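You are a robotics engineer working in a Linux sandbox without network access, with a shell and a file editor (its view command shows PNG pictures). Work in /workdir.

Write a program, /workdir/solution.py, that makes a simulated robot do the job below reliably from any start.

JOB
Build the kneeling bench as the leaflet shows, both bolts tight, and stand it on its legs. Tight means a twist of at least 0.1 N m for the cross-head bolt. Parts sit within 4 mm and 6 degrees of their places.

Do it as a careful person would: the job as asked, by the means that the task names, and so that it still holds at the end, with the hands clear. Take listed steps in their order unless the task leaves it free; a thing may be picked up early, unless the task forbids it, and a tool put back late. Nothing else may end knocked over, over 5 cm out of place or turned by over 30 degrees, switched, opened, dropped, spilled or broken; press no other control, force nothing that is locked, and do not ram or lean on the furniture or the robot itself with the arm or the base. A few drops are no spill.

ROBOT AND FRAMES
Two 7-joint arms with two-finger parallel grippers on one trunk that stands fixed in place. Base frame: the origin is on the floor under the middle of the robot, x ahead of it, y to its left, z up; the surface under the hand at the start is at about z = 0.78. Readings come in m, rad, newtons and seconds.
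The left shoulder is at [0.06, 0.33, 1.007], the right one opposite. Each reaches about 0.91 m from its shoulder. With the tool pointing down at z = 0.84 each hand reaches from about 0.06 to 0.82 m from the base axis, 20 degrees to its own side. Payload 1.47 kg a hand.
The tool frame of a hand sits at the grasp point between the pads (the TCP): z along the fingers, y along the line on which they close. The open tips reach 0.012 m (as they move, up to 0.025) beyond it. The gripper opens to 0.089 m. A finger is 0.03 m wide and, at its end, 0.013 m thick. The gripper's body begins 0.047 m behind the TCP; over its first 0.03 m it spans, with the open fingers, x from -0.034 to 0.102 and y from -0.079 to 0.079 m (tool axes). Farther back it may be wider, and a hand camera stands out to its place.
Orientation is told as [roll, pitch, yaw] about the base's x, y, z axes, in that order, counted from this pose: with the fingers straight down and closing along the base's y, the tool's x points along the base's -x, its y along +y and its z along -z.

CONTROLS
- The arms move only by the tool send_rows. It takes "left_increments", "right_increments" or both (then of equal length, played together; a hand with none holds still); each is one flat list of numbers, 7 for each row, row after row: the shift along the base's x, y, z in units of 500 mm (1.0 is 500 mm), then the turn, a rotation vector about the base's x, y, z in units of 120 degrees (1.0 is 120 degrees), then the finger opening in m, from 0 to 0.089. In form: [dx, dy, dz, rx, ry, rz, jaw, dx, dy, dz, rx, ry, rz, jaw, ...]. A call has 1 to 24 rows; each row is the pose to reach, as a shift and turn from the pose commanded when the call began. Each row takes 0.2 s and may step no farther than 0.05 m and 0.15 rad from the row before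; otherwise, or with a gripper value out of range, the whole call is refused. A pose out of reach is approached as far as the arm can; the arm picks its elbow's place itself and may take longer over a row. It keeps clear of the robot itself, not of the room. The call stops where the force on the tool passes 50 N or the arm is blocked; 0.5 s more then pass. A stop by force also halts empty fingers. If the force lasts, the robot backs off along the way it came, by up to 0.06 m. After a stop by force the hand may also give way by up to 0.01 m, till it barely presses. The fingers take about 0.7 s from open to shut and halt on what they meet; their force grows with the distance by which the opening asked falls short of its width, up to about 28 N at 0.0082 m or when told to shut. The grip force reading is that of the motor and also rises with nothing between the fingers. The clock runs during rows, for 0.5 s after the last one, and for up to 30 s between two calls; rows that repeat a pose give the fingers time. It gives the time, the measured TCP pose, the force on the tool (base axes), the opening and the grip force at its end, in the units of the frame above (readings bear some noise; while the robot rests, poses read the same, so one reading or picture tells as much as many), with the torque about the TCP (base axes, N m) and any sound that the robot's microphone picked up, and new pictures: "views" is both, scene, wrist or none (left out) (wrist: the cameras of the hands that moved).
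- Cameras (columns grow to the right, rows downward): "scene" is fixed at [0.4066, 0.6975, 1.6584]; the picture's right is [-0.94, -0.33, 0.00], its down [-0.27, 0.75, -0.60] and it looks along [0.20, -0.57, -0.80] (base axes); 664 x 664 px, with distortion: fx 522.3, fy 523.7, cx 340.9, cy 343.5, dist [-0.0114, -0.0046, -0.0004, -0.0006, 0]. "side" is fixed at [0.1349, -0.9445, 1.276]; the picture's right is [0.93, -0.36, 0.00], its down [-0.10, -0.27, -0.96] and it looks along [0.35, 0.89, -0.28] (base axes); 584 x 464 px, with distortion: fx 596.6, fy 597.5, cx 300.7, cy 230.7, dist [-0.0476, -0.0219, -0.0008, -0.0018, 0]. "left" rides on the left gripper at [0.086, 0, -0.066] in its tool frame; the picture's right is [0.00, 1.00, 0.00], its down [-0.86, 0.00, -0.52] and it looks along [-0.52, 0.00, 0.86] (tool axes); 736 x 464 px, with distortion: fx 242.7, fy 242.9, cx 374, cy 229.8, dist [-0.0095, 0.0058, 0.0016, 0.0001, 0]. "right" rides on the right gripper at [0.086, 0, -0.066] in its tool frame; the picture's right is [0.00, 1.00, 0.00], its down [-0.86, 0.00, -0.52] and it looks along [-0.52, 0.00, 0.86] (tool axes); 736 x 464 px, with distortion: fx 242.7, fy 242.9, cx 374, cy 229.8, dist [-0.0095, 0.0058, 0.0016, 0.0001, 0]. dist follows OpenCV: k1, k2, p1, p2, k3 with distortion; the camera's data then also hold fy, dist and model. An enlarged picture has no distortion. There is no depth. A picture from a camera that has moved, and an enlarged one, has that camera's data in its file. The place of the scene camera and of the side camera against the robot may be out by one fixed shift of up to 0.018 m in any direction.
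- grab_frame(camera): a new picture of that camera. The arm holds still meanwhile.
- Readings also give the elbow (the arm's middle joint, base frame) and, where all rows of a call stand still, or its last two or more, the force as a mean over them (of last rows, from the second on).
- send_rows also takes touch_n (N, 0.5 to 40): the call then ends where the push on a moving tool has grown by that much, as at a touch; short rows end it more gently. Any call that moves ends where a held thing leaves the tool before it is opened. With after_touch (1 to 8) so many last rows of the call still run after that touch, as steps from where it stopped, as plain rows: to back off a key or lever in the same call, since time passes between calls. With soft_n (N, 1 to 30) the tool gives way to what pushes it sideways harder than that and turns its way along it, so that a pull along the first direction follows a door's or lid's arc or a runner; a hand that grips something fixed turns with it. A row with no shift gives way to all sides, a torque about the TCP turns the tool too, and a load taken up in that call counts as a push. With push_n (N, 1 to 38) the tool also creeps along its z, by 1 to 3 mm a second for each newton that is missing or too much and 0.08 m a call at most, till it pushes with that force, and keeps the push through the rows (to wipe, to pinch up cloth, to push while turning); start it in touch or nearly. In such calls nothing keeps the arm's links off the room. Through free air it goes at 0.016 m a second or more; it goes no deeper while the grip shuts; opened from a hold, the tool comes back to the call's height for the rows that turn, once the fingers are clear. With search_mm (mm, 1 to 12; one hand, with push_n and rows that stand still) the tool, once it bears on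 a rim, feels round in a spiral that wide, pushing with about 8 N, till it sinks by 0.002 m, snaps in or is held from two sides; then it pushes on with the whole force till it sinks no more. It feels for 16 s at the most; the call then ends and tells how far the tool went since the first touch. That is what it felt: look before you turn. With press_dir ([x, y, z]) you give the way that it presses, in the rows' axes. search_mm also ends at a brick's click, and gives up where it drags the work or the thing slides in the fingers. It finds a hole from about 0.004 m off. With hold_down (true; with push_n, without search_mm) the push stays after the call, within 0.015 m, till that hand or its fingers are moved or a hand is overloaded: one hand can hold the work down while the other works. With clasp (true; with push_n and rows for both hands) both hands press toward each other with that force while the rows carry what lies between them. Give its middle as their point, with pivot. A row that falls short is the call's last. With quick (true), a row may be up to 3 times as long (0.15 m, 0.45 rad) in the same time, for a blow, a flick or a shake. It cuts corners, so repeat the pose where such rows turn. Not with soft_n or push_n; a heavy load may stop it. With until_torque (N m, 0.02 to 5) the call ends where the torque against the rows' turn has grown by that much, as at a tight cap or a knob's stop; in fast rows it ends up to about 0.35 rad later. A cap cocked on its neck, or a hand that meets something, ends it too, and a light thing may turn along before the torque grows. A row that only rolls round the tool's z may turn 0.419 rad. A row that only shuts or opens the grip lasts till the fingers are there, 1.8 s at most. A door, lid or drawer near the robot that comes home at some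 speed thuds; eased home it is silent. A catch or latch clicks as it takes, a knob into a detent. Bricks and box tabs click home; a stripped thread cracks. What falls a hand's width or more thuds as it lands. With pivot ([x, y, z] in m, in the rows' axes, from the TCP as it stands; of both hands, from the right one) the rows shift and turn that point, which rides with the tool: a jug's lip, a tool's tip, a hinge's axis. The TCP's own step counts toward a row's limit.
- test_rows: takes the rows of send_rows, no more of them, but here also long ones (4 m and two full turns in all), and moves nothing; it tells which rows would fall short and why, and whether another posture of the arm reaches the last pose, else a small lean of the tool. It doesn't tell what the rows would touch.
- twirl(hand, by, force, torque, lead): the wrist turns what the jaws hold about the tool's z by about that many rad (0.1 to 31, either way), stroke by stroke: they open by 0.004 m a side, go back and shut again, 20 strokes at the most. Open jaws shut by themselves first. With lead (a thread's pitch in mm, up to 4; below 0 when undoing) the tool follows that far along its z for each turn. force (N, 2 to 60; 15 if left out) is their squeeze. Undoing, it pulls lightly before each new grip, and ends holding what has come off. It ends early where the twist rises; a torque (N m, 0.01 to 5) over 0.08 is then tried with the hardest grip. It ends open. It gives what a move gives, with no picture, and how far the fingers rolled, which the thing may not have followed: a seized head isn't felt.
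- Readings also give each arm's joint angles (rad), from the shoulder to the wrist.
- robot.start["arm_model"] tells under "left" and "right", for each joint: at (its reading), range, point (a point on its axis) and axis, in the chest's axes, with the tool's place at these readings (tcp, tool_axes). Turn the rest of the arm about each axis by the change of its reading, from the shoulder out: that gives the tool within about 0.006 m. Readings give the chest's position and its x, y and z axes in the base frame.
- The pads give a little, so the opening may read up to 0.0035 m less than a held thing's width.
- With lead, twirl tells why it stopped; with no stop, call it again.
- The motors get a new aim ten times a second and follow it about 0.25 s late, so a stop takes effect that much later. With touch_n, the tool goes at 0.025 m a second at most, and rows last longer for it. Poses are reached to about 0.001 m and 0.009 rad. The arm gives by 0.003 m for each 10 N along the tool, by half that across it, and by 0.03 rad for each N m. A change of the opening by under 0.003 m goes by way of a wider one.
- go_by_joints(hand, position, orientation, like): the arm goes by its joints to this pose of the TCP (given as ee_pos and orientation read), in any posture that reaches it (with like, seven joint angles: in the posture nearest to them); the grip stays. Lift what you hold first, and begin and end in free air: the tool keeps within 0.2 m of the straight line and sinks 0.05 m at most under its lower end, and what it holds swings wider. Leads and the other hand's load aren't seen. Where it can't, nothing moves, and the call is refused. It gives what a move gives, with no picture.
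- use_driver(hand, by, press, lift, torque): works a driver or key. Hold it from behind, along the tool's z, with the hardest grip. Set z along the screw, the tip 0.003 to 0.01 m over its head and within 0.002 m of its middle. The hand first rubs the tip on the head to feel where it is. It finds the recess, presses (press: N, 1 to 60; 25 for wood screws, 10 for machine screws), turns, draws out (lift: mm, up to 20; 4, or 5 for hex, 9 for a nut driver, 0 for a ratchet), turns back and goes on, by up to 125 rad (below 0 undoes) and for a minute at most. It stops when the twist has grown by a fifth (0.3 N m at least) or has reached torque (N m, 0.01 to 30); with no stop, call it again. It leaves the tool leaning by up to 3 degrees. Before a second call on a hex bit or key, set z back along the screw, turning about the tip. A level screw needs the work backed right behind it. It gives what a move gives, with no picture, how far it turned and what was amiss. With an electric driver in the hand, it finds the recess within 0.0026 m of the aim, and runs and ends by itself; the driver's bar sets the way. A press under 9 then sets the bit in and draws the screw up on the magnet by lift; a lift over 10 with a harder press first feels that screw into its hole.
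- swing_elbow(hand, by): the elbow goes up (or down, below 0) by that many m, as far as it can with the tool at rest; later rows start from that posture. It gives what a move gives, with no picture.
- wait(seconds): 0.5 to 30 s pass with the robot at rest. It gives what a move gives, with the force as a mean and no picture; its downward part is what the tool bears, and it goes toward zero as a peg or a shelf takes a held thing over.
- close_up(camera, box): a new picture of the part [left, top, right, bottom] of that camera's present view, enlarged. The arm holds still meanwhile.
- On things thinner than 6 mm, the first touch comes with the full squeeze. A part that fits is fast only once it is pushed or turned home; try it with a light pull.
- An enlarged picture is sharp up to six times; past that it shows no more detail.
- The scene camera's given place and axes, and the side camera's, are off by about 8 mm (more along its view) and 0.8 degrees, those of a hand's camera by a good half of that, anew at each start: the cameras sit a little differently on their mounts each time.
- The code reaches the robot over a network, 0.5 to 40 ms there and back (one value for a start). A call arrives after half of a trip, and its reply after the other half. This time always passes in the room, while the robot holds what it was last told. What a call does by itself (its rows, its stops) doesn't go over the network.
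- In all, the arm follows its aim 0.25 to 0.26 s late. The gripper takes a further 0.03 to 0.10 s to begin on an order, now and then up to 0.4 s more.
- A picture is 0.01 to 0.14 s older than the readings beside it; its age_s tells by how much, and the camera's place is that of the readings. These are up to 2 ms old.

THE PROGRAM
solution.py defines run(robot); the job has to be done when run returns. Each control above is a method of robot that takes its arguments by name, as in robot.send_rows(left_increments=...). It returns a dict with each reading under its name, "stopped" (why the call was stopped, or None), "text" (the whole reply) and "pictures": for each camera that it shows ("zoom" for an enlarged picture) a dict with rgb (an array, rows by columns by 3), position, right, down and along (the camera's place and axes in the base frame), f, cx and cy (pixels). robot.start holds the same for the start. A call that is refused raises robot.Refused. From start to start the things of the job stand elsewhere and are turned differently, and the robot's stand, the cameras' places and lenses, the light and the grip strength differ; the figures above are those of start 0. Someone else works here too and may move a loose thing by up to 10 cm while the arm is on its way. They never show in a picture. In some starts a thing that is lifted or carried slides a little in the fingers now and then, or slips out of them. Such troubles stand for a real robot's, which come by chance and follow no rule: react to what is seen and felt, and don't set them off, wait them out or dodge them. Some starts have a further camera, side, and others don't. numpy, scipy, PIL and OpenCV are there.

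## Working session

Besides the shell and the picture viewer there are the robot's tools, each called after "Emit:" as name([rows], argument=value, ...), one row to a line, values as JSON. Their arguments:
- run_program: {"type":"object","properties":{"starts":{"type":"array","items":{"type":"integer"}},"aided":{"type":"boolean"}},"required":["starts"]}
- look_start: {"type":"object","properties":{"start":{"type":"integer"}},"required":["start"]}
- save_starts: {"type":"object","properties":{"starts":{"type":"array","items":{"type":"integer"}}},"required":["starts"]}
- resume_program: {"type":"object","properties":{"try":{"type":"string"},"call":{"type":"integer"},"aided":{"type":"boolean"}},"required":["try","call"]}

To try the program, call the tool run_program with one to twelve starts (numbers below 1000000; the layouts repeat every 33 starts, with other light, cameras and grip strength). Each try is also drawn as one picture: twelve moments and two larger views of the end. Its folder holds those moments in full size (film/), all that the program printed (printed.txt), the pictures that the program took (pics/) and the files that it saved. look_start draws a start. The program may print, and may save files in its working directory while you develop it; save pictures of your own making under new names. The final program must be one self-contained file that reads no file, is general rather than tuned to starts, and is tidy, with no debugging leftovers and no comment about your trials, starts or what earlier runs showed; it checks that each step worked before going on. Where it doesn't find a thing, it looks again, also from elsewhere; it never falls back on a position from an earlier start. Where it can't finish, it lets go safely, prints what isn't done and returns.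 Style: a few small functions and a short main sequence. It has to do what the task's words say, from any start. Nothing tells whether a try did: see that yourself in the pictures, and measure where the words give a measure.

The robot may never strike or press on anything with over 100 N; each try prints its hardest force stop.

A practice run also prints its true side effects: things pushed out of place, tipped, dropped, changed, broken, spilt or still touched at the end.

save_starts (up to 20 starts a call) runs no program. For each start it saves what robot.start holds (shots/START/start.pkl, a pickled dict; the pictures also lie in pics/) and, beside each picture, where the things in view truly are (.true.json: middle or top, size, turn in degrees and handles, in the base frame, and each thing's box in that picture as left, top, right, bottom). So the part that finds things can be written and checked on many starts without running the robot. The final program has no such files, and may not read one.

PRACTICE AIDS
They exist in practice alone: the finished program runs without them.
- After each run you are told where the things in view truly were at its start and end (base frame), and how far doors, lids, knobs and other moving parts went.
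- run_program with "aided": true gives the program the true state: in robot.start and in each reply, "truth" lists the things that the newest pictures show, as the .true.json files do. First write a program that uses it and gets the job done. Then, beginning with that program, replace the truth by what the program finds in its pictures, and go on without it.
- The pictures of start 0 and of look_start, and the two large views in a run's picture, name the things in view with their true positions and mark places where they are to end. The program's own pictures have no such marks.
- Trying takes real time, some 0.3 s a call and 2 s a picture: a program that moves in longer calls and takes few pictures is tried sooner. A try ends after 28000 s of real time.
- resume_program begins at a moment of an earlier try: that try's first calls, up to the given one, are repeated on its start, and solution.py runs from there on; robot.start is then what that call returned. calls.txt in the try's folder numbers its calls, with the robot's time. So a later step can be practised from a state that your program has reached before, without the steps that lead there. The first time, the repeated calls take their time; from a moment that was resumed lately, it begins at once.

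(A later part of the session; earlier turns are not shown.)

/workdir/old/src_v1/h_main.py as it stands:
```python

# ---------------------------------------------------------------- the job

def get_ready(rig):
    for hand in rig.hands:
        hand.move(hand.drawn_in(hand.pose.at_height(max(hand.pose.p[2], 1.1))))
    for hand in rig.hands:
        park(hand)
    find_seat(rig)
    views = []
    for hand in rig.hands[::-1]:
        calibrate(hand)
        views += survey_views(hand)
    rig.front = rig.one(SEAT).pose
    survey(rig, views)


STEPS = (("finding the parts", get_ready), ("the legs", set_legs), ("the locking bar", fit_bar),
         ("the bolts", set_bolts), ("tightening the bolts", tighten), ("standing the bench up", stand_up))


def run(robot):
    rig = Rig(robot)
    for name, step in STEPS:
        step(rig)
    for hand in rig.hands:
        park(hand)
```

```bash
cd /workdir; cat src/f_sight.py src/h_main.py
```

```text
# ---------------------------------------------------------------- finding things

CELL = 0.0002


def ring_mean(image, outer, inner=0.0):
    """For each cell of a patch, the mean over a ring round it."""
    n = int(outer / CELL) + 2
    r = np.hypot(*np.mgrid[-n:n + 1, -n:n + 1])
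    weights = np.clip(outer / CELL - r + 0.5, 0, 1) * (np.clip(r - inner / CELL + 0.5, 0, 1) if inner else 1)
    return cv2.filter2D(image, -1, (weights / weights.sum()).astype(np.float32))


def peak(score, near, reach):
    """The point within reach, to a fraction of a cell, at which a patch round a point is greatest; and that value."""
    rim = len(score) // 2 - round(reach / CELL)
    i, j = np.add(np.unravel_index(np.argmax(score[rim:-rim, rim:-rim]), np.array(score.shape) - 2 * rim), rim)
    fine = [0.5 * (a - c) / min(a - 2 * b + c, -1e-9) for a, b, c in (score[i - 1:i + 2, j], score[i, j - 1:j + 2])]
    return near + [*((np.array([i, j]) + np.clip(fine, -1, 1) - len(score) // 2) * CELL), 0], score[i, j]


def patch(view, near, reach):
    """The colours on a level grid round a point."""
    colours = view.sample(view.rgb.astype(np.float32), grid(flat(near), reach + 0.009, CELL))
    return np.where(np.isnan(colours), np.median(view.rgb, axis=(0, 1)).astype(np.float32), colours)


def find_insert(view, near, reach):
    """A brass ring round a dark hole, within reach of a point; gives the point and the match."""
    red, green, blue = patch(view, near, reach).transpose(2, 0, 1)
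    light, yellow = np.log(red + green + blue + 30), (green - blue) / (red + 20)
    ring = ring_mean(yellow, 0.0064, 0.0048) - ring_mean(yellow, 0.0080, 0.0064)
    dark = ring_mean(light, 0.0062, 0.0042) - ring_mean(light, 0.0027)
    return peak(ring * np.clip(dark, 0, 0.6) / 0.6, near, reach)


def find_head(view, near):
    """The bright steel rim of a bolt's head close to a point; gives the point and the match."""
    steel = np.log(patch(view, near, 0.012) + 6) @ np.float32([-1, 0, 2])
    return peak(ring_mean(steel, 0.0051, 0.0036) - ring_mean(steel, 0.0067, 0.0051), near, 0.012)


def find_hole(view, near):
    """The dark hole in the tool block close to a point; gives the point and the match."""
    light = np.log(patch(view, near, 0.02).sum(2) + 30)
    return peak(ring_mean(light, 0.0075, 0.005) - ring_mean(light, 0.004), near, 0.02)


def meeting(views, finder, near, least):
    """The point at which the rays meet on which several views show a feature."""
    rays = [(np.eye(3) - np.outer(*[unit(point - view.camera.p)] * 2), point)
            for view in views for point, match in [finder(view, near)] if match > least]
    if len(rays) < 2:
        raise Trouble("the place for the driver's tip is not to be seen")
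    return np.linalg.solve(sum(across for across, _ in rays), sum(across @ point for across, point in rays))


def look_down(rig, point):
    """A wide and an enlarged picture of the table round a point, by the hand that has a load or else the nearer one."""
    hand = min(rig.hands, key=lambda hand: length(point - hand.shoulder) - bool(hand.held))
    tool = tool_down(at_height(point, 1.15), heading(point - hand.shoulder), 0.54)
    if hand.held:
        tool = Pose(at_height(point, 1.19), hand.pose.R)
    tool = hand.drawn_in(tool + -0.04 * at_height(tool.x, 0), 0.03)
    if strain(hand, [tool], hand.jaw, hand.obstacles(hand)) < np.inf:
        travel(hand, tool)
    return [hand.look(), hand.look(at_height(point, TABLE) + 0.04 * unit(at_height(hand.pose.x, 0)), 0.2)]


def find(rig, views, part, rests, area, half):
    """Search an area for a part, with more pictures from other places for as long as it does not show."""
    for spot in ((0, 0), (0.5, 0.3), (-0.5, 0.3), (0.4, -0.4), (-0.4, -0.4), None):
        if search(rig, views, part, rests, area, half):
            return
        if spot:
            views += look_down(rig, area @ [*np.multiply(spot, half), 0])
    raise Trouble(f"the {part.kind.name} is not to be seen")


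def see_inserts(hand, reach):
    """The view, the place on the seat and the point in the room of each insert that the hand sees."""
    seat, seen = hand.rig.seat, []
    for insert in INSERTS:
        view = hand.look(seat.pose @ insert, 0.025)
        point, match = find_insert(view, seat.pose @ insert, reach)
        blockers = np.concatenate([part.boxes for part in hand.rig.parts if part is not seat])
        if match > 0.03 and view.shows(point + 0.008 * np.array([X, -X, Y, -Y]), blockers).all():
            seen.append((view, insert, point))
    return seen


def calibrate(hand):
    """Find how the hand's camera sits on its mount, and the seat, from several views of the two inserts."""
    seat, seen = hand.rig.seat, []

    def errors(x):
        pose = flat([x[6], x[7], SEAT_TOP + x[9]], x[8])
        for view, _, _ in seen:
            view.adjust(x[:6])
        misses = [1000 * (view.pixels(pose @ insert) - pixel) / view.f for view, insert, pixel in seen]
        return np.r_[np.ravel(misses), 1500 * x[9], 100 * x[:3], 70 * x[3:6]]

    for along, height, yaw in ((0.15, 0.27, 0), (-0.15, 0.27, 0), (0, 0.25, -1.3 * hand.sign),
                               (0, 0.05, -1.35), (0, 0.05, 1.35)):
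        pose = tool_down(seat.pose @ [along * hand.sign, 0, height], heading(-seat.pose.y) + yaw)
        if height < 0.1 and strain(hand, [pose], OPEN, hand.rig.boxes()) == np.inf:
            continue
        travel(hand, hand.drawn_in(pose))
        seen += [(view, insert, view.pixels(point)) for view, insert, point in see_inserts(hand, 0.022)]
        if len(seen) < 2:
            raise Trouble("the seat's inserts are not to be seen")
        start = np.r_[hand.fix, seat.pose.p[:2], heading(seat.pose.x), 0]
        result = least_squares(errors, start, x_scale=0.001, loss="soft_l1", f_scale=2.0)
        hand.fix = result.x[:6]
        seat.put(flat([*result.x[6:8], SEAT_TOP], result.x[8]))


def find_seat(rig):
    views = [hand.look() for hand in rig.hands]
    for hand in rig.hands:
        hand.move(hand.drawn_in(hand.pose.at_height(max(hand.pose.p[2], 1.1))))
    seat = Part(SEAT, rig.front)
    find(rig, views, seat, [seat.pose], rig.front, (0.45, 0.25))
    rig.parts.append(seat)
    rig.front = seat.pose
    for hand in rig.hands[::-1]:
        calibrate(hand)


def survey(rig):
    """Find all the other things, which stand behind and beside the seat."""
    spots = ((0.38, 0.0), (0.28, -0.2), (0.14, -0.2), (0.03, -0.12), (-0.16, -0.15))
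    views = [view for spot in spots for view in look_down(rig, rig.front @ [*spot, 0])]
    for kind, height in ((MAT, TABLE), (DRIVER, DRIVER_TIP), (HAND_DRIVER, DRIVER_TIP), (LEG, LEG_FOOT), (LEG, LEG_FOOT),
                         (BAR, TABLE + 0.009), (BOLT, TABLE + 0.039), (BOLT, TABLE + 0.039)):
        part = Part(kind, flat(UP * height))
        find(rig, views, part, [part.pose], rig.front @ Pose([0.1, -0.2, 0]), (0.45, 0.32))
        rig.parts.append(part)
    left, right = sorted((leg.pose.p for leg in rig.all(LEG)), key=lambda point: -point @ rig.front.x)
    driver, manual = rig.one(DRIVER), rig.one(HAND_DRIVER).pose.p
    rig.parts += [Part(HOLDER, flat(at_height(left + 0.06 * unit(right - left), TABLE), heading(right - left))),
                  Part(TOOL_BLOCK, flat(at_height((driver.pose.p + manual) / 2, TABLE), heading(manual - driver.pose.p))),
                  Part(BIT, driver.pose)]
    rig.one(BIT).put(driver.pose, driver)
    rig.driver_home = driver.pose


# ---------------------------------------------------------------- keeping track of things

def belongs(rig, part):
    """Whether a part is where the leaflet puts it on the seat; for the bar, at least through one leg."""
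    local = rig.seat.pose.inv @ part.pose
    if part.kind is LEG:
        foot = np.array([LEG.lead, np.negative(LEG.lead)])
        return any(length(local @ foot - foot - slot).max() < 0.007 for slot in SLOTS) and local.z[2] > 0.98
    if part.kind is BAR and abs(local.x[0]) > 0.98:
        to_legs = (SLOTS[:, 0] - local.p[0]) / local.x[0]
        return any(abs(far) < 0.19 and length((local @ (far * X) - UP * MORTISE)[1:]) < 0.009 for far in to_legs)
    return part.kind is BOLT and length(local.p - INSERTS - UP * 0.035).min() < 0.007 and local.z[2] > 0.95


def find_in_bench(rig, views, part, reach, least):
    """Try the poses that a part can keep in the bench, within reach of its last place; true if it is in one."""
    seat, before = rig.seat, part.pose
    nests = [seat.pose @ nest for nest in part.kind.nests if length(seat.pose @ nest.p - before.p) < reach]
    play = np.r_[shifts(seat.pose.x * (0.007 if part.kind is BAR else 0.002), seat.pose.y * 0.002), turns(UP * 0.015)]
    match, number = likeliest(rig, views, part, [(nest, play, 0) for nest in nests or [before]])
    if match < least:
        part.put(before, part.carrier)
    else:
        part.put(nests[number] if nests and part.kind is LEG else part.pose)
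        part.put(part.pose, seat if belongs(rig, part) else None)
    return match >= least


def locate(rig, part, views=()):
    """Find a part that has left its place, however it has come to rest nearby."""
    part.lost, area = True, flat(part.middle, heading(rig.front.x))
    views = [*views, *(view for side in (0.07, -0.07) for view in look_down(rig, area @ (side * X)))]
    if not (part.kind.nests and find_in_bench(rig, views, part, 0.1, SURE + 0.08)):
        rests = [flat(yaw=heading(part.pose.x)) @ rest for rest in part.kind.rests]
        find(rig, views, part, [part.pose] + rests, area, 0.2)
        if part.kind is not SEAT:
            likeliest(rig, views, part, [(part.pose, level_motions(0.003, 0.003 / part.size), 0),
                                         (part.pose, all_motions(0.015, 0.02 / part.size), 0.05)])
        part.put(part.pose, rig.seat if belongs(rig, part) else None)
    part.lost = False


def sight(hand, part):
    """Check the place of a part from above its grip."""
    views = [hand.look(), hand.look(corners_of(part.boxes), 0.02)]
    spin = 0 if part.kind is BOLT and part.pose.z[2] > 0.9 else min(0.2, 0.014 / part.size)
    if refit(hand.rig, views, part, level_motions(0.012, spin), 10) < SURE:
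        locate(hand.rig, part, views)


def sight_held(hand):
    """See whether the held part has slid down or turned between the pads."""
    part, tool = hand.held, hand.pose
    (across, down, pitch), before, pads, up = part.kind.slip, part.pose, tool @ (0.012 * UP), way_up(tool)
    views = [hand.look(), hand.look(before @ [part.kind.lead, np.multiply(part.kind.lead, (1, -1, 1))], 0.04)]
    play = np.r_[shifts(tool.y * 0.002), turns(tool.x * 0.015, tool.z * 0.015)]
    step = min(pitch, 0.007 / length(before @ part.kind.lead - pads))
    slips = np.r_[shifts(up * down, cross(tool.y, up) * across), turns(tool.y * step), play / 3]
    doubt = 0.09 if part.kind is LEG or part.kind is BOLT else 0.02  # these two show little of their pitch
    starts = [(before, play, 0), (before, np.r_[slips[:1], play / 2], 0.03)]
    starts += [(before.turned(tool.y * k * step, pads), slips, doubt) for k in range(-int(pitch / step), int(pitch / step) + 1)]
    match, slid = likeliest(hand.rig, views, part, starts, pads)
    motion = part.pose @ before.inv if slid else Pose()
    shift, swing = motion @ pads - pads, turn_vector(motion.R) @ tool.y
    part.put(before.turned(tool.y * swing, pads) + (shift - (shift @ tool.y) * tool.y), hand)
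    if match < 0.38:
        part.lost = True
        raise Trouble(f"the {part.kind.name} has turned in the fingers")


def seat_stays(hand):
    """Whether the seat still looks best where it is thought to be."""
    rig, views = hand.rig, [hand.look()]
    here, near = (fit(rig, views, [rig.seat] + rig.fitted(LEG), level_motions(reach, 5 * reach), rig.seat.middle)[1]
                  for reach in (0.001, 0.012))
    return here > max(near - 0.04, SURE - 0.05)


def sight_seat(hand, views):
    """Check the seat's place by its outline and, where they show, by its inserts."""
    rig, seat = hand.rig, hand.rig.seat
    motion, match, _ = fit(rig, views, [seat] + rig.fitted(LEG), level_motions(0.01, 0.05), seat.middle, 10)
    if match < SURE:
        return locate(rig, seat, views)
    seat.put(motion @ seat.pose)
    seen = see_inserts(hand, 0.005)
    if len(seen) == 2:
        seat.put(flat(at_height((seen[0][2] + seen[1][2]) / 2, SEAT_TOP), heading(seen[1][2] - seen[0][2])))
    elif seen:
        seat.put(seat.pose + (seen[0][2] - seat.pose @ seen[0][1]))


def inspect(hand, kind=None):
    """Look the work over from above: where the seat is, and whether the parts of a kind sit as they should."""
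    rig, seat = hand.rig, hand.rig.seat
    for _ in range(3):
        before = seat.pose
        tool = tool_down(before @ [0.02 * hand.sign, 0.03, 0.27], heading(-before.y), 0.25)
        travel(hand, hand.drawn_in(Pose(tool.p + UP * 0.07, hand.pose.R) if hand.held else tool))
        views = [hand.look(), hand.look(before @ (INSERTS + UP * 0.03), 0.03)]
        sight_seat(hand, views)
        if seat.pose.near(before, 0.012):
            break
    for part in rig.fitted(kind):
        if not find_in_bench(rig, views, part, 0.04, SURE):
            locate(rig, part, views)


def sight_bit(hand):
    """Three pictures from side to side round the held driver's tip, which show its bit against a changing ground."""
    rig, driver, tool, views = hand.rig, hand.held, hand.pose, []
    for side in (-0.038, 0.038, 0):
        hand.move(hand.drawn_in(tool + (side * tool.y - 0.012 * at_height(tool.x, 0)), 0.002))
        views.append(hand.look(driver.pose.p, 0.055))
    blend = copy.copy(views[-1])
    blend.colours = np.median([view.colours for view in views], axis=0)
    motion, match, _ = fit(rig, [blend], rig.all(BIT), turns(tool.y * 0.05, tool.x * 0.02), hand.pose.p, toned=True)
    if match > 0.2:
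        driver.put(motion @ driver.pose, hand)
    return views


def sight_bolt(hand, bolt):
    bolt.put(Pose(meeting(sight_bit(hand), find_head, bolt.pose.p, 0.5) + UP * 0.0018, bolt.pose.R), hand.rig.seat)


# ---------------------------------------------------------------- the job

def get_ready(rig):
    if rig.driver_home is None:
        del rig.parts[1:]
        find_seat(rig)
        survey(rig)


def back_away(hand, keep=True):
    """Get a hand clear of the work; a part that it cannot keep is set down, and is then to be looked for."""
    rig, part = hand.rig, hand.held
    gripped = part and hand.opening > 0.004
    if gripped and keep and not part.lost and part.kind is not SEAT and not (part.kind is BAR and belongs(rig, part)):
        return
    if part:
        if gripped:
            hand.shift(-UP * 0.12, 0.025, touch_n=3)
        part.put(part.pose)
        part.lost = True
    if part or hand.pose.p[2] < TRAVEL:
        hand.grip(max(hand.jaw, hand.wide))
        hand.move(hand.drawn_in(hand.pose @ Pose(-0.06 * UP), 0.005), 0.025, touch_n=10)


def recover(rig):
    """After a mishap: get the hands clear, and see anew where things are."""
    for hand in rig.hands:
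        back_away(hand)
    if rig.driver_home is None:
        return
    for part in rig.parts:
        if part.lost:
            locate(rig, part)
    holding = [hand.held.kind for hand in rig.hands if hand.held]
    if rig.seat.pose.z[2] > 0.5 and holding in ([], [BAR]):
        hand = min(rig.hands, key=lambda hand: length(rig.seat.middle - hand.shoulder) + bool(hand.held))
        inspect(hand, next((kind for kind in (BOLT, BAR) if rig.fitted(kind)), LEG))


def finish(rig):
    for hand in rig.hands:
        back_away(hand, keep=False)
    for hand in rig.hands:
        park(hand)


STEPS = (("finding the parts", get_ready), ("setting the legs", set_legs), ("fitting the locking bar", fit_bar),
         ("putting the bolts in", set_bolts), ("tightening the bolts", tighten), ("standing the bench up", stand_up))


def run(robot):
    rig, done = Rig(robot), 0
    for attempt in range(10):
        try:
            if attempt:
                recover(rig)
            for done, (_, step) in enumerate(STEPS):
                step(rig)
            print("The bench is built, its bolts are tight and it stands on its legs.")
            break
        except (Trouble, robot.Refused) as trouble:
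            print(f"Trouble with {STEPS[done][0]}: {trouble}")
    else:
        print("Not done:", ", ".join(name for name, _ in STEPS[done:]))
    try:
        finish(rig)
    except (Trouble, robot.Refused) as trouble:
        print(f"The hands are not back at rest: {trouble}")
```

```bash
cd /workdir; cat src/g_steps.py
```

```text
# ---------------------------------------------------------------- picking up and putting in

def approach(rig, part, plan_for, rise):
    """Bring the best hand over a part, looking again until the part is where it was thought to be."""
    for _ in range(5):
        plan = plan_for()
        if plan.hand is None:
            raise Trouble(f"no hand can get at the {part.kind.name}")
        if plan.hand is part.carrier:
            return plan
        expected, tool = plan.ways[0][0], plan.ways[0][0] @ plan.grip.pose
        part.put(expected, part.carrier)
        plan.hand.jaw = plan.grip.jaw
        travel(plan.hand, tool + way_up(tool) * rise)
        above = plan.hand.pose
        if not part.fitted:
            sight(plan.hand, part)
        if part.pose.near(expected, 0.008) and plan.hand.pose.near(above, 0.002):
            return plan
    raise Trouble(f"the {part.kind.name} does not stay in its place")


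def close_on(hand, part, grip):
    """Go down to a grip and shut the fingers, which centre the part between them."""
    goal, hand.wide = part.pose @ grip.pose, grip.jaw
    up = way_up(goal)
    hand.settle(goal + up * (up @ (hand.pose.p - goal.p)))
    if hand.move(goal + up * 0.002, 0.025, touch_n=6):
        raise Trouble(f"the fingers met something above the {part.kind.name}")
    hand.settle(goal)
    hand.grip(0)
    if not -0.004 < hand.opening - grip.width < 0.003:
        raise Trouble(f"the fingers did not close on the {part.kind.name}")
    error = goal.p - hand.pose.p
    part.put(hand.pose @ grip.pose.inv + (error - (error @ goal.y) * goal.y), hand)


def pick(rig, part, plan_for, rise, lift):
    plan = approach(rig, part, plan_for, rise)
    if not part.carrier:
        close_on(plan.hand, part, plan.grip)
        plan.hand.shift(UP * lift, 0.05)
    sight_held(plan.hand)
    return plan


def bring(hand, place):
    """Carry the held part to a place in the seat's frame, and check both the seat and the hold once more there."""
    seat = hand.rig.seat
    travel(hand, seat.pose @ place @ hand.held.local.inv)
    if not seat_stays(hand):
        inspect(hand)
        travel(hand, seat.pose @ place @ hand.held.local.inv)
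    sight_held(hand)


def insert(hand, goal, way, depth, offsets, force, firm):
    """Feel the held part into an opening that begins so deep before a goal; on the rim, try a little aside."""
    part, lead = hand.held, hand.held.kind.lead
    to_go = lambda: (goal @ lead - part.pose @ lead) @ way
    if hand.move((goal + -way * (depth + 0.003)) @ part.local.inv, 0.025, part.pose @ lead, touch_n=2 * force):
        raise Trouble(f"the {part.kind.name} met something early")
    for offset in offsets:
        before = goal + (offset - way * (depth + 0.003))
        hand.settle(before @ part.local.inv, before @ lead)
        hand.shift(way * (to_go() - depth + 0.0075), 0.015, touch_n=force)
        if to_go() < depth - 0.0045:
            hand.shift(way * (to_go() + 0.001), 0.025, touch_n=firm)
            if to_go() < max(0.004, 0.15 * depth):
                return
        hand.shift(way * (to_go() - depth - 0.003))
    raise Trouble(f"the {part.kind.name} does not go in")


def let_go(hand, pose, carrier, retreat):
    """Open the fingers on a part that now rests in a pose, and draw them away."""
    part = hand.held
    hand.grip(hand.wide)
    part.put(pose, carrier)
    hand.shift(retreat)


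def relay(rig, part, grips, spots, plan_from):
    """Set a part down on the seat, at the spot from which it can best be taken anew."""
    seat = rig.seat
    plan_to = lambda spot: choose(rig, part, grips, 0.06, upright_ways(part, seat.pose @ spot, 0.05))

    def cost(spot):
        total = crowding(rig, part, seat.pose @ spot + UP * 0.012)
        for plan in (plan_to, lambda spot: plan_from(seat.pose @ spot)):
            total += plan(spot).cost if total < np.inf else 0
        return total

    spot = min(spots, key=cost)
    plan = pick(rig, part, lambda: plan_to(spot), 0.06, 0.03)
    hand, spot = plan.hand, seat.pose.inv @ plan.ways[1][0]
    bring(hand, spot + UP * 0.025)
    hand.move((seat.pose @ spot + -UP * 0.006) @ part.local.inv, 0.025, touch_n=3)
    let_go(hand, seat.pose @ spot, None, -0.05 * hand.pose.z)


def around(a, b, count):
    """Offsets in steps of two vectors, nearest first."""
    steps = sorted(itertools.product(range(-3, 4), repeat=2), key=lambda step: np.hypot(step[0], 1.1 * step[1]))
    return [i * a + j * b for i, j in steps[:1] + steps[:count]]


def moves(rig, kind, places, plan_for):
    """Parts of a kind with their places on the seat, one pair after the other until all are fitted."""
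    for _ in range(6):
        parts = [part for part in rig.all(kind) if not part.fitted]
        free = [place for place in places if all(length(place - part.local.p) > 0.03 for part in rig.fitted(kind))]
        if not parts:
            return
        cost = {(i, j): min(plan_for(part, place).cost, 1e3) for i, part in enumerate(parts) for j, place in enumerate(free)}
        pairs = min((list(enumerate(order)) for order in itertools.permutations(range(len(free)), len(parts))),
                    key=lambda pairs: sum(map(cost.get, pairs)))
        i, j = min(pairs, key=lambda pair: (not parts[pair[0]].carrier, parts[pair[0]].pose.z[2] > 0.9, cost[pair]))
        yield parts[i], free[j]
    raise Trouble(f"a {kind.name} does not stay in its place")


# ---------------------------------------------------------------- the legs

def corner_grip(side, yaw, lean):
    """A slanting grip over one of the leg's top corners, which also suits a leg that stands on its side."""
    tool = tool_down((0, 0.065 * side, 0.165 - 0.009 * side), yaw, -side * np.sign(yaw) * lean)
    return Grip(tool + 0.03 * tool.z, 8 * lean ** 2, 0.018, 0.04)


ACROSS = (np.pi / 2, -np.pi / 2)
LEG_GRIPS = ([pinch(UP * depth, yaw, lean, 0.018, 0.04) for yaw in ACROSS
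              for depth, lean in ((0.117, 0), (0.12, 0.15), (0.124, 0.3), (0.12, -0.15), (0.124, -0.3), (0.13, 0.45))]
             + [corner_grip(side, yaw, lean) for side in (-1, 1) for yaw in ACROSS for lean in (0.65, 0.8, 0.95)])
MORTISE_GRIPS = [pinch(-0.005 * UP, yaw, way * np.pi / 4, 0.022, 0.029, -way * FINGER_HALF,
                       Pose(0.011 * UP, turn(Y * face))) for face in ACROSS for yaw in ACROSS for way in (-1, 1)]


def lower_leg(hand, goal):
    """Feel one corner of the tipped leg into its slot, draw it to the slot's end and let the other corner follow."""
    leg, tip = hand.held, goal.x * 0.08
    tipped = (goal + (0.005 * UP - 0.007 * goal.y)).turned(-tip, goal @ LEG.lead)
    insert(hand, tipped, -UP, 0.007, [k * 0.0006 * goal.x for k in (0, 1, -1, 0, 2, -2, 3, -3)], 3.5, 5)
    hand.shift(0.011 * goal.y, 0.015, touch_n=2.5)
    corner = leg.pose @ LEG.lead
    if not hand.move(leg.pose.turned(tip, corner) @ leg.local.inv, 0.025, corner, touch_n=3.5):
        hand.shift(UP * (goal.p[2] - leg.pose.p[2]), 0.015, touch_n=3.5)
    hand.grip(0.025)


def set_legs(rig):
    """Both legs go into their slots with the tall edge away from the robot; one that lies flat is first set on edge."""
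    seat = rig.seat
    plan_for = lambda leg, slot, source=None: choose(rig, leg, LEG_GRIPS, 0.075,
                                                     upright_ways(leg, seat.pose @ Pose(slot), 0.075), source=source)
    on_edge = [flat([x, 0, 0.065], yaw) @ Pose(R=turn(X * side)) @ Pose(-0.08 * UP)
               for x in (-0.05, 0.05) for yaw in np.arange(8) * np.pi / 4 for side in ACROSS]
    for leg, slot in moves(rig, LEG, SLOTS, plan_for):
        if plan_for(leg, slot).hand is None:
            relay(rig, leg, MORTISE_GRIPS, on_edge, lambda source: plan_for(leg, slot, source))
        hand = pick(rig, leg, lambda: plan_for(leg, slot), 0.075, 0.031).hand
        bring(hand, Pose(slot + UP * 0.042))
        lower_leg(hand, seat.pose @ Pose(slot))
        let_go(hand, seat.pose @ Pose(slot), seat, UP * 0.075)
        inspect(hand, LEG)


# ---------------------------------------------------------------- the locking bar

def bar_grips(offsets, sides, leans):
    grips = [pinch(np.array([offset, 0, -0.0055]), side, lean, 0.036, 0.046)
             for offset in offsets for side in sides for lean in leans]
    return [grip._replace(cost=grip.cost + 30 * abs(grip.pose.p[0] - offsets[0])) for grip in grips]


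TAIL_GRIPS = bar_grips([-0.1], [np.pi], [-0.18])


def slide_bar(hand, end, along):
    """Push the held bar along its mortise, with a new start wherever it rubs."""
    for _ in range(4):
        if not hand.move(hand.rig.seat.pose @ in_mortise(end, along) @ hand.held.local.inv, 0.025, touch_n=2.5):
            return


def leave_bar(hand, end):
    seat = hand.rig.seat
    let_go(hand, seat.pose @ bar_rests(end, -end * (seat.pose.inv @ hand.held.pose.p)[0]), seat, UP * 0.06)
    inspect(hand, BAR)


def thread_bar(hand, end, touching):
    """Feel the held bar's nose into the mortise that it is about to touch."""
    entered = hand.rig.seat.pose @ in_mortise(end, touching + 0.014)
    sight_held(hand)
    insert(hand, entered, entered.x, 0.014, around(0.003 * UP, 0.003 * entered.y, 5), 2.5, 2.5)


def start_bar(rig):
    """Push the bar through the first leg; if no hand can do that at once, lay it across the seat first."""
    seat, bar = rig.seat, rig.one(BAR)

    def plan_for(source=None):
        lanes = [[seat.pose @ in_mortise(end, along) for along in (FIRST_LEG - 0.02, THROUGH)] for end in (-1, 1)]
        return choose(rig, bar, TAIL_GRIPS, 0.06, [lane for lane in lanes if crowding(rig, bar, lane[0]) < np.inf],
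                      source=source)

    if plan_for().cost > (1e3 if bar.carrier else 8):
        relay(rig, bar, bar_grips((0, -0.04, -0.08, -0.11, -0.135), (0, np.pi), (0, 0.2, -0.2, 0.35)),
              [flat([0, y, 0.009], yaw) for y in (0.025, 0.045) for yaw in (0.85, 1.0, 1.15, np.pi / 2, -1.0)], plan_for)
    plan = pick(rig, bar, plan_for, 0.06, 0.025)
    hand, end = plan.hand, np.sign((seat.pose.inv @ plan.ways[1][0]).p[0])
    travel(hand, plan.ways[1][0] @ bar.local.inv)
    thread_bar(hand, end, FIRST_LEG)
    slide_bar(hand, end, THROUGH)
    leave_bar(hand, end)


def draw_bar(rig):
    """One stroke that brings the threaded bar nearer to its place, by a grip between the legs where there is room."""
    seat, bar = rig.seat, rig.one(BAR)
    if bar.local.p[0] * bar.local.x[0] > 0.01:
        bar.put(bar.alike(bar.pose)[1], seat)
    end = -np.sign(bar.local.x[0])
    along = -end * bar.local.p[0]
    goal = min(along + 0.118, 0.0 if along > THROUGH - 0.005 else SECOND_LEG - 0.01)
    middle = -(along + goal) / 2
    grips = bar_grips([middle + 0.026], [np.pi], [0]) + bar_grips([middle - 0.026], [0], [0])
    if along < THROUGH - 0.04:
        goal, grips = THROUGH, TAIL_GRIPS
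    plan = approach(rig, bar, lambda: choose(rig, bar, grips, 0.06, [[seat.pose @ in_mortise(end, goal)]]), 0.06)
    hand = plan.hand
    close_on(hand, bar, plan.grip)
    hand.settle(seat.pose @ in_mortise(end, along) @ bar.local.inv)
    if along < SECOND_LEG + 0.004 < goal:
        slide_bar(hand, end, SECOND_LEG - 0.008)
        thread_bar(hand, end, SECOND_LEG)
    slide_bar(hand, end, goal)
    if goal == 0 and length(bar.pose.p - seat.pose @ in_mortise(end, goal).p) < 0.004:
        hand.settle(seat.pose @ bar_rests(end, goal) @ bar.local.inv + UP * 0.0005)
    leave_bar(hand, end)


def fit_bar(rig):
    """The bar goes through both legs until its holes lie over the inserts."""
    bar = rig.one(BAR)
    for _ in range(8):
        holes = np.sort(bar.local @ BAR_HOLES, axis=0) - INSERTS
        if rig.fitted(BOLT) or (bar.fitted and np.abs(holes[:, 0]).max() < 0.0012 and np.abs(holes[:, 1]).max() < 0.002):
            return
        (draw_bar if bar.fitted else start_bar)(rig)
    raise Trouble("the bar's holes do not come over the inserts")


# ---------------------------------------------------------------- the bolts

BOLT_GRIPS = [pinch(-0.0075 * UP, 0, lean, 0.011, 0.024, -0.018 * lean) for lean in (0, 0.15, 0.3, 0.45)]
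DRIVER_GRIPS = [pinch(UP * 0.163, 0, lean, 0.042, 0.066, -0.028 * lean) for lean in (0, 0.12, 0.24, 0.36, 0.5)]


def set_bolts(rig):
    """Both bolts go through the bar's holes onto the inserts."""
    seat = rig.seat
    holes = [at_height(hole, BOLT_LOOSE) for hole in rig.one(BAR).local @ BAR_HOLES]
    plan_for = lambda bolt, hole: choose(rig, bolt, BOLT_GRIPS, 0.05, upright_ways(bolt, seat.pose @ Pose(hole), 0.05))
    for bolt, hole in moves(rig, BOLT, holes, plan_for):
        plan = pick(rig, bolt, lambda: plan_for(bolt, hole), 0.05, 0.03)
        hand, place = plan.hand, seat.pose.inv @ plan.ways[1][0]
        bring(hand, place + UP * 0.04)
        insert(hand, seat.pose @ place, -UP, 0.0295, around(0.0008 * X, 0.0008 * Y, 13), 2.5, 4)
        let_go(hand, seat.pose @ place, seat, UP * 0.05)
        inspect(hand, BOLT)


def lean_on(hand):
    """Press the driver down, which runs its motor, until the bolt sinks no more; gives how far it sank."""
    heights = [hand.pose.p[2]]
    while len(heights) < 3 or (heights[-3] - heights[-1] > 0.0012 and len(heights) < 12):
        hand.follow([hand.pose] * 8, push_n=11, press_dir=list(-UP))
        heights.append(hand.pose.p[2])
    return heights[0] - heights[-1]


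def drive(hand, bolt):
    """Set the driver's tip in a bolt's head and drive it, until the head is seen to bear on the bar."""
    driver = hand.held
    sight_bolt(hand, bolt)
    for count, offset in enumerate(around(0.002 * unit(at_height(hand.pose.x, 0)), 0.0018 * hand.pose.y, 5)):
        above, sank = flat(bolt.pose.p + offset + UP * 0.009, heading(driver.pose.x)), 0
        if not hand.move(above @ driver.local.inv, 0.025, driver.pose.p, touch_n=4):
            hand.settle(above @ driver.local.inv, above.p)
            hand.shift(-UP * 0.02, 0.02, touch_n=3)
            sank = lean_on(hand)
        hand.shift(UP * 0.035, 0.04)
        sight_held(hand)
        sight_bolt(hand, bolt)
        if bolt.local.p[2] < BOLT_TIGHT + 0.0022 and (count or sank > 0.0055):
            return
    raise Trouble("a bolt does not draw tight")


def put_driver_back(rig):
    driver = rig.one(DRIVER)
    plan = pick(rig, driver, lambda: choose(rig, driver, DRIVER_GRIPS, 0.06, upright_ways(driver, rig.driver_home, 0.09)),
                0.06, 0.04)
    hand, home = plan.hand, plan.ways[1][0]
    travel(hand, (home + UP * 0.09) @ driver.local.inv)
    sight_held(hand)
    hole = meeting(sight_bit(hand), find_hole, home @ (0.064 * UP), 0.25)
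    rig.driver_home = home = Pose(at_height(hole, DRIVER_TIP), home.R)
    insert(hand, home, -UP, 0.064, around(0.002 * X, 0.002 * Y, 13), 3.5, 5)
    let_go(hand, home, None, UP * 0.075)
    sight(hand, driver)


def tighten(rig):
    """The electric driver draws both bolts tight and goes back into its block."""
    driver = rig.one(DRIVER)
    over = lambda bolt: upright_ways(bolt, flat(bolt.pose.p), 0.03)
    at_home = lambda: not driver.carrier and length(driver.middle - rig.driver_home @ DRIVER_BOX[0]) < 0.015
    if not driver.carrier and not at_home():
        put_driver_back(rig)
    loose = [bolt for bolt in rig.all(BOLT) if bolt not in rig.tight]
    loose.sort(key=lambda bolt: -length(bolt.pose.p - rig.driver_home.p))
    while loose:
        plan = pick(rig, driver, lambda: choose(rig, driver, DRIVER_GRIPS, 0.085, *map(over, loose)), 0.075, 0.085)
        bring(plan.hand, rig.seat.pose.inv @ plan.ways[1][0] + UP * 0.03)
        drive(plan.hand, loose[0])
        rig.tight.append(loose.pop(0))
    if not at_home():
        put_driver_back(rig)
    if not at_home():
        raise Trouble("the driver does not stand in its block")


# ---------------------------------------------------------------- turning the bench over

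BAR_ROLL_GRIPS = [pinch(UP * 0.0035, yaw, lean, 0.036, 0.058) for yaw in (0, np.pi) for lean in (0, 0.2, -0.2)]
EDGE_ROLL_GRIPS = [pinch(-UP * depth, yaw, lean, 0.02, 0.042, frame=Pose([0, -0.08, -0.01], turn(X * np.pi / 2)))
                   ._replace(cost=3 * lean ** 2) for yaw in (0, np.pi)
                   for depth, lean in ((0.056, 0), (0.05, 0.25), (0.05, -0.25), (0.044, 0.5), (0.044, -0.5))]


def can_follow(hand, poses):
    sparse = [poses[round(k)] for k in np.linspace(0, len(poses) - 1, 24)]
    return "every row is in reach" in hand.rig.robot.test_rows(**hand.rows(sparse))["text"]


def roll_poses(seat, shift, yaw, start, end):
    """The seat's poses from one angle to another, just clear of the table; the place shifts and turns early on."""
    base = seat.pose @ rolled(start).inv
    early = np.clip(np.linspace(0, 4, 29), 0, 1)
    angles = np.interp(np.arange(29), [4 * (length(shift) > 0), 28], [start, end])
    return [base @ flat(share * shift, share * yaw) @ rolled(angle, 0.007) for share, angle in zip(early, angles)]


def roll_options(rig, start, end, grips, back):
    """Ways to roll the bench from one angle to another that touch nothing: cost, hand, grip and where it goes."""
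    bench, others = rig.riders(rig.seat), rig.boxes(rig.seat)[1:]
    for along, across, yaw in itertools.product((0, 0.04, -0.04, 0.07), (0, -0.02, -0.04, 0.02), (0, 0.15, -0.15)):
        shift = np.array([along, across, 0])
        poses = roll_poses(rig.seat, shift, yaw, start, end)[::4]
        free = gaps(np.concatenate([placed(bench, pose) for pose in poses[1:]]), others)
        if free.min() < 0.004:
            continue
        for hand, grip in itertools.product(rig.hands, grips):
            tool = [pose @ grip.pose for pose in poses]
            tool += [tool[0] + UP * 0.08, tool[-1] @ Pose(-UP * back)]
            reach = min(hand.spare_reach(pose) for pose in tool)
            room = gaps(np.concatenate([hand.boxes(pose, 0.05) for pose in tool]), others)
            if reach > 0.005 and room.min() > 0.004:
                cost = grip.cost + (0.03 / reach) ** 2 + np.sum((0.01 / free) ** 2) + (hand.roll(tool[0]) / 2.3) ** 4
                yield cost + 12 * length(shift) + 100 * max(across, 0) + 5 * abs(yaw), hand, grip, shift, yaw


def way_out(hand, pose, back):
    """Poses that draw the open fingers back off the bench, and then up while they swing to point down."""
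    free = pose @ Pose(-UP * back)
    return glide(pose, free, 0.05) + glide(free, hand.drawn_in(tool_down(at_height(free.p, TRAVEL), tool_yaw(free))), 0.12)


def plan_roll(rig, start, end, grips, back):
    """The best way to roll the bench that the arm can follow; its ways are the seat's pose and where the bench goes."""
    for hand in rig.hands:
        park(hand)
    for cost, hand, grip, shift, yaw in sorted(roll_options(rig, start, end, grips, back), key=first)[:80]:
        hand.jaw = grip.jaw
        tool = [pose @ grip.pose for pose in roll_poses(rig.seat, shift, yaw, start, end)]
        if can_follow(hand, route(hand, tool[0] + UP * 0.08) + tool + way_out(hand, tool[-1], back)):
            return Plan(cost, hand, grip, [[rig.seat.pose], (shift, yaw)])
    raise Trouble("no hand can turn the bench")


def roll_bench(rig, start, end, short, grips, back):
    """Lift the bench a little, roll it from one resting angle almost to the next, set it down and look at it."""
    seat = rig.seat
    _, hand, grip, (_, (shift, yaw)) = approach(rig, seat, lambda: plan_roll(rig, start, end - short, grips, back), 0.08)
    path, rests = roll_poses(seat, shift, yaw, start, end - short), seat.pose @ rolled(start).inv @ flat(shift, yaw) @ rolled(end)
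    close_on(hand, seat, grip)
    hand.settle(path[0] @ seat.local.inv)
    hand.follow([pose @ seat.local.inv for pose in path[1:]])
    hand.shift(-UP * 0.03, 0.02, touch_n=6)
    hand.grip(hand.wide)
    seat.put(rests)
    hand.follow(way_out(hand, hand.pose, back))
    views = look_down(rig, seat.middle)
    if refit(rig, views, seat, level_motions(0.025, 0.08), 11) < SURE:
        locate(rig, seat, views)


def stand_up(rig):
    """Two quarter turns toward the robot: by the bar onto its side, then by the seat's edge onto its legs."""
    for _ in range(5):
        if rig.seat.pose.z[2] > 0.5:
            roll_bench(rig, 0, ON_SIDE, 0.05, BAR_ROLL_GRIPS, 0.04)
        elif rig.seat.pose.z[2] > -0.5:
            roll_bench(rig, ON_SIDE, STANDING, 0.015, EDGE_ROLL_GRIPS, 0.065)
        else:
            return
    raise Trouble("the bench does not stay on its legs")
```

```bash
cd /workdir; cat spy.py fake.py sub.py recs.py
```

```text
"""development wrapper: logs calls, keeps the truth, records what the perception saw"""
import os,sys,pickle,time,copy,traceback
import numpy as np, cv2
import core
from core import *
np.set_printoptions(precision=4,suppress=True,linewidth=220)
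LOG=open('log.txt','w') if '/runs/' in os.getcwd() else sys.stdout
NAMES={'seat':'bench seat','leg':'bench leg','locking bar':'locking bar','bolt':'cross-head bolt','electric driver':'electric cross screwdriver'}
CENTRE={'seat':[0,0,-.01],'leg':[0,0,.087],'locking bar':[0,0,0],'bolt':[0,0,-.0195],'electric driver':[0,0,.153]}
class Spy:
    def __init__(s,robot):
        s._r=robot; s.start=robot.start; s.truth=robot.start.get('truth',[]); s.all=list(s.truth); s.n=0; s.t=0; s.Refused=robot.Refused; s.views=[]; s.k=0
    def __getattr__(s,name):
        f=getattr(s._r,name)
        def call(**kw):
            r=f(**kw); s.n+=1; s.t=r.get('time_s',s.t)
            if r.get('pictures'): s.truth=r.get('truth',[]); s.all+=s.truth
            if name=='send_rows':
                h='left' if 'left_increments' in kw else 'right'
                ex=[l[:150] for l in r['text'].split('\n') if not l.startswith(('left_','right_','chest','time_s','left joints','right joints','stops so far','truth','hardest press'))]
                ex=[l.replace("the force on the tool changed by as much as was asked",'touch')[:60] if 'as much as was' in l else l for l in ex]
                if ex or 'push_n' in kw or 'touch_n' in kw:
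                    log('    ',h[0],{k:v for k,v in kw.items() if 'incr' not in k and k!='press_dir'},r[h+'_ee_pos'],'F',r.get(h+'_mean force',r[h+'_force']),'M',r[h+'_moment'],'jaw',r[h+'_opening'],*ex)
            if name=='test_rows' and 'every row' not in r['text']: log('     test',r['text'][:170].replace('\n',' '))
            return r
        return call
SPY=None
def log(*a): print(f'{SPY.n:3d} {SPY.t:5.1f}' if SPY else '',*a,file=LOG,flush=True)
def true_of(part,truth=None):
    c=part.pose@CENTRE[part.kind.name]
    T=[t for t in (SPY.truth if truth is None else truth) if t['name']==NAMES[part.kind.name]]
    return min(T,key=lambda t:length(np.array(t['centre'])-c),default=None)
def miss(part,truth=None):
    t=true_of(part,truth); return None if t is None else (part.pose@CENTRE[part.kind.name]-t['centre'])*1000
def err(part,truth=None):
    t=true_of(part,truth)
    return 'unseen' if t is None else f"err {np.round(miss(part,truth),1)} yaw {np.degrees(heading(part.pose.x)):.1f}/{t['yaw']} tilt {np.degrees(np.arccos(min(1,part.pose.z[2]))):.1f}/{t['tilt']}"
def state(rig):
    idx=lambda c: None if c is None else c.side if isinstance(c,Hand) else rig.parts.index(c)
    P=lambda q: q and (q.p,q.R)
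    return dict(parts=[(p.kind.name,p.local.p,p.local.R,idx(p.carrier)) for p in rig.parts],lost=[p.lost for p in rig.parts],
                reading={k:v for k,v in rig.reading.items() if k not in('pictures','truth','text','arm_model')},tight=[idx(p) for p in rig.tight],
                hands={h.side:(h.fix.copy(),h.jaw) for h in rig.hands},wide=[h.wide for h in rig.hands],front=P(rig.front),home=P(rig.driver_home))
def pack(v):
    d=dict(v.__dict__); d={k:d[k] for k in('rgb','mounted','f','centre','dist','size','camera','in_front')}
    d['rgb']=cv2.imencode('.png',d['rgb'],[cv2.IMWRITE_PNG_COMPRESSION,1])[1]
    for k in('mounted','camera'): d[k]=(d[k].p,d[k].R)
    return d
def record(kind,rig,hand,part,views,before=None,truth=None,**extra):
    os.makedirs('rec',exist_ok=True); SPY.k+=1
    pickle.dump(dict(kind=kind,side=hand and hand.side,part=part and rig.parts.index(part),views=[pack(v) for v in views],state=before or state(rig),after=state(rig),truth=SPY.truth if truth is None else truth,call=SPY.n,**extra),
                open(f"rec/{SPY.k:03d}_{kind}_{part.kind.name.split()[-1] if part else ''}.pkl",'wb'))
def trace(*names):
    for name in names:
        def wrap_(f,name=name):
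            def g(*a,**k):
                try: return f(*a,**k)
                finally: log(name,*[x.side if isinstance(x,Hand) else x.kind.name for x in a if isinstance(x,(Hand,Part))],*[f'{x.pose.p} lean {np.arccos(min(1,-x.pose.z[2])):.2f} roll {x.roll(x.pose):.1f} q7 {x.read("joint angles")[6]:.1f} jaw {x.opening}' for x in a[:1] if isinstance(x,Hand)])
            return g
        setattr(core,name,wrap_(getattr(core,name)))
def run(robot):
    global SPY
    SPY=Spy(robot); t=time.time()
    try: core.run(SPY); log('END')
    except Exception as e:
        log('FAIL',traceback.format_exc()[-1500:]); print('FAIL',repr(e),[f.name for f in traceback.extract_tb(e.__traceback__)][2:])
    print(f'sim {SPY.t:.0f} real {time.time()-t:.0f}')
KINDS={k.name:k for k in vars(core).values() if isinstance(k,Kind)}
def set_state(rig,st):
    rig.parts=[Part(KINDS[n],Pose(p,R)) for n,p,R,c in st['parts']]
    for part,(n,p,R,c) in zip(rig.parts,st['parts']):
        part.carrier=None if c is None else rig.hands[c=='right'] if isinstance(c,str) else rig.parts[c]
    for h in rig.hands: h.fix,h.jaw=st['hands'][h.side]
    for h,w in zip(rig.hands,st.get('wide',())): h.wide=w
    for p,l in zip(rig.parts,st.get('lost',())): p.lost=l
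    rig.tight=[rig.parts[i] for i in st.get('tight',())]
    if st.get('front'): rig.front=Pose(*st['front'])
    if st.get('home'): rig.driver_home=Pose(*st['home'])
def resume(robot,rec,which='after'):
    global SPY
    import glob
    start=dict(robot.start)
    if 'left_ee_pos' not in start: start=dict(robot.wait(seconds=.5))
    start['pictures']={c:robot.grab_frame(camera=c)['pictures'][c] for c in('left','right')}
    SPY=Spy(robot); SPY.start=start; rig=Rig(SPY)
    set_state(rig,pickle.load(open(glob.glob('/workdir/runs/'+rec+'*')[0],'rb'))[which])
    return rig
"""kinematic dry run of the planner on saved layouts"""
import sys,pickle,time,traceback
import numpy as np, core
from core import *
from lay import things
from scipy.spatial.transform import Rotation as Ro
def from_truth(t):
    n=t['name']; c=np.array(t['centre']); y=np.radians(t.get('yaw',0))
    if n=='bench seat':
        y=y if np.sin(y)>0 else y+np.pi
        return Part(SEAT,flat(at_height(c,SEAT_TOP),y))
    if n=='bench leg': return Part(LEG,flat(at_height(c,LEG_FOOT),y+np.pi))
    if n=='locking bar': return Part(BAR,flat(at_height(c,TABLE+.009),y))
    if n=='cross-head bolt': return Part(BOLT,flat(at_height(c,TABLE+.039),0))
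    if n=='electric cross screwdriver': return Part(DRIVER,flat(at_height(c,DRIVER_TIP),y))
    if n=='cross screwdriver': return Part(HAND_DRIVER,flat(at_height(c,DRIVER_TIP),y))
    if n=='tool block': return Part(TOOL_BLOCK,flat(at_height(c,TABLE),y))
    if n=='leg holder': return Part(HOLDER,flat(at_height(c,TABLE),y))
def complete(parts):
    k=lambda K:[p for p in parts if p.kind is K]
    seat=k(SEAT)[0].pose
    if not k(DRIVER): parts+= [Part(DRIVER,(seat@flat([.36,0,0])).at_height(DRIVER_TIP)),Part(HAND_DRIVER,(seat@flat([.36,-.083,0])).at_height(DRIVER_TIP))]
    if not k(TOOL_BLOCK):
        a,b=k(DRIVER)[0].pose.p,k(HAND_DRIVER)[0].pose.p; parts.append(Part(TOOL_BLOCK,flat(at_height((a+b)/2,TABLE),heading(b-a))))
    if not k(HOLDER):
        a,b=sorted(k(LEG),key=lambda l:-(l.pose.p@seat.x)); d=unit(b.pose.p-a.pose.p); parts.append(Part(HOLDER,flat(at_height(a.pose.p+.06*d,TABLE),heading(d))))
    return parts
class Fake:
    def __init__(s,n):
        s.start=pickle.load(open(f'shots/{n}/start.pkl','rb')); s.r=dict(s.start); s.t=0; s.calls=0; s.trace=[]
    def send_rows(s,touch_n=None,push_n=None,press_dir=None,**kw):
        for h in s.rig.hands:
            inc=kw.get(h.side+'_increments')
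            if inc is None: continue
            inc=np.reshape(inc,(-1,7)); assert len(inc)<=24
            P=h.pose; prev=P
            for r in inc:
                Q=Pose(P.p+r[:3]*.5,turn(r[3:6]*np.radians(120))@P.R)
                assert length(Q.p-prev.p)<=.05 and length(turn_vector(Q.R@prev.R.T))<=.15,('step',length(Q.p-prev.p)); prev=Q
                assert h.spare_reach(Q)>-.003,('reach',h.side,Q.p)
                s.trace.append((h.side,Q))
            s.r=dict(s.r); s.r[h.side+'_ee_pos']=list(Q.p); s.r[h.side+'_orientation']=list(Ro.from_matrix(Q.R@DOWNWARD).as_euler('xyz'))
            s.r[h.side+'_opening']=r[6] if r[6]>0 else s.width
            q=list(s.r[h.side+'_joint angles']); q[6]=h.sign*h.roll(Q); s.r[h.side+'_joint angles']=q
            s.t+=len(inc)*.2+.5; s.calls+=1
        s.r['stopped']=None; s.r['text']=''
        return s.r
    def test_rows(s,**kw): return {'text':'every row is in reach'}
def surveyed(n):
    import glob,spy
    for f in sorted(glob.glob(f'/workdir/runs/*_start{n}/rec/*survey*'))[::-1]:
        P=[Part(spy.KINDS[k],Pose(p,R)) for k,p,R,c in pickle.load(open(f,'rb'))['after']['parts'][1:] if k!='bit']
        if len(P)==11: return P
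def dry(n,parts=None,verbose=True,prepare=None):
    f=Fake(n); rig=Rig(f); f.rig=rig; out=[]
    rig.parts+=parts or surveyed(n) or complete([p for p in map(from_truth,{(t['name'],tuple(np.round(t['centre'],2))):t for t in things(n)}.values()) if p])
    d=rig.one(DRIVER); rig.parts.append(Part(BIT,d.pose)); rig.one(BIT).put(d.pose,d); rig.driver_home=d.pose
    for name in 'sight sight_held sight_seat'.split(): setattr(core,name,lambda *a:None)
    core.Hand.look=lambda *a:None
    core.Hand.raise_elbow=lambda s:None; core.refit=lambda *a,**k:1.; core.seat_stays=lambda h:True; core.find_in_bench=lambda *a:True; core.sight_bit=lambda h:0; core.meeting=lambda v,f,near,l:near
    def sight_bolt(hand,bolt):
        tool=hand.pose
        for side in (-.035,.035,0): hand.move(tool+side*tool.y)
        bolt.put(bolt.pose.at_height(SEAT_TOP+BOLT_TIGHT),rig.seat)
    core.sight_bolt=sight_bolt
    def close_on(hand,part,grip):
        f.width=grip.width; P=part.pose@grip.pose
        out.append(f"{part.kind.name[:3]}:{hand.side[0]} ln{np.arccos(min(1,-P.z[2])):.2f} r{hand.roll(P):.1f} s{hand.spare_reach(P)*1000:.0f}")
        old(hand,part,grip)
    old=dry.close_on; core.close_on=close_on
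    t=time.time(); rig.front=rig.one(SEAT).pose
    try:
        for h in rig.hands: h.move(h.drawn_in(h.pose.at_height(max(h.pose.p[2],1.1))))
        if prepare: prepare(rig)
        for name,step in STEPS[1:]: step(rig)
        finish(rig)
        res='ok'
    except Exception as e:
        res='FAIL '+repr(e)+(traceback.format_exc()[-600:] if not isinstance(e,Trouble) else str([f.name for f in traceback.extract_tb(e.__traceback__)][1:]))
    if verbose: print(n,res,f't={f.t:.0f} calls={f.calls} cpu={time.time()-t:.0f}',' | '.join(out) if verbose>1 or res!='ok' else '',flush=True)
    return res
dry.close_on=core.close_on
if __name__=='__main__':
    for n in map(int,sys.argv[1:]): dry(n)
def sub(p,*pairs):
    p='/workdir/src/'+[f for f in __import__('os').listdir('/workdir/src') if f.startswith(p)][0]
    s=open(p).read()
    for a,b in zip(pairs[::2],pairs[1::2]):
        if isinstance(a,tuple):
            i=s.index(a[0]); j=s.index(a[1],i) if a[1] else len(s); s=s[:i]+b+s[j:]
        else:
            assert s.count(a)==1,(p,a,s.count(a)); s=s.replace(a,b)
    open(p,'w').write(s)
"""offline access to recorded views"""
import glob,pickle,cv2,numpy as np,core
from core import *
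import spy
def unpack(d):
    v=View.__new__(View); v.__dict__.update(d); v.rgb=cv2.imdecode(d['rgb'],1); v.mounted=Pose(*d['mounted']); v.camera=Pose(*d['camera']); return v
class Still:
    def __init__(s): s.start=pickle.load(open('/workdir/shots/0/start.pkl','rb'))
_still=Still()
def load(f,after=False):
    r=pickle.load(open(f,'rb')); rig=Rig(_still); st=r['after' if after else 'state']; rig.reading=st['reading']; spy.set_state(rig,st)
    r['views']=[unpack(v) for v in r['views']]; r['rig']=rig; r['hand']=r['side'] and rig.hands[r['side']=='right']; r['part']=r['part'] and rig.parts[r['part']]; r['file']=f
    return r
def files(pat,runs='02[78]'): return sorted(glob.glob(f'/workdir/runs/{runs}'+('' if 'start' in runs else '*')+f'/rec/*{pat}*'))
_load=load
def load(f,after=False):
    r=_load(f,after); h=r['hand']
    for v in r['views']:
        v.rig=r['rig']
        if not hasattr(v,'in_front'):
            if h is not None and r['kind']!='cal': v.in_front=h.boxes(h.pose,h.opening)
            else:
                P=v.mounted@r['rig'].hands[0].mount.inv; v.in_front=placed(gripper_boxes(OPEN),P)
    return r
def draw(view,parts,motion=Pose(),col=(0,255,255),im=None,up=1):
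    if im is None: im=cv2.resize(view.rgb[...,::-1],None,fx=up,fy=up,interpolation=cv2.INTER_CUBIC)
    for part in parts:
        o=[p.boxes for p in view.rig.parts[1:] if p not in parts]+[np.zeros((0,4,3))]
        P,_=silhouette(view,part,motion,np.concatenate(o))
        for q in view.pixels(P): cv2.circle(im,tuple(np.round((q+.5)*up-.5).astype(int)),1,col,-1)
    return im
def terr(r,pose=None):
    part=r['part']; pose=pose or part.pose; c=pose@spy.CENTRE[part.kind.name]
    T=[t for t in r['truth'] if t['name']==spy.NAMES[part.kind.name]]
    t=min(T,key=lambda t:length(np.array(t['centre'])-c)); per=180/max(1,part.kind.turns/2)
    return (c-t['centre'])*1000,(np.degrees(heading(pose.x))-t['yaw']+per/2)%per-per/2,t
np.set_printoptions(precision=2,suppress=True,linewidth=200)
```

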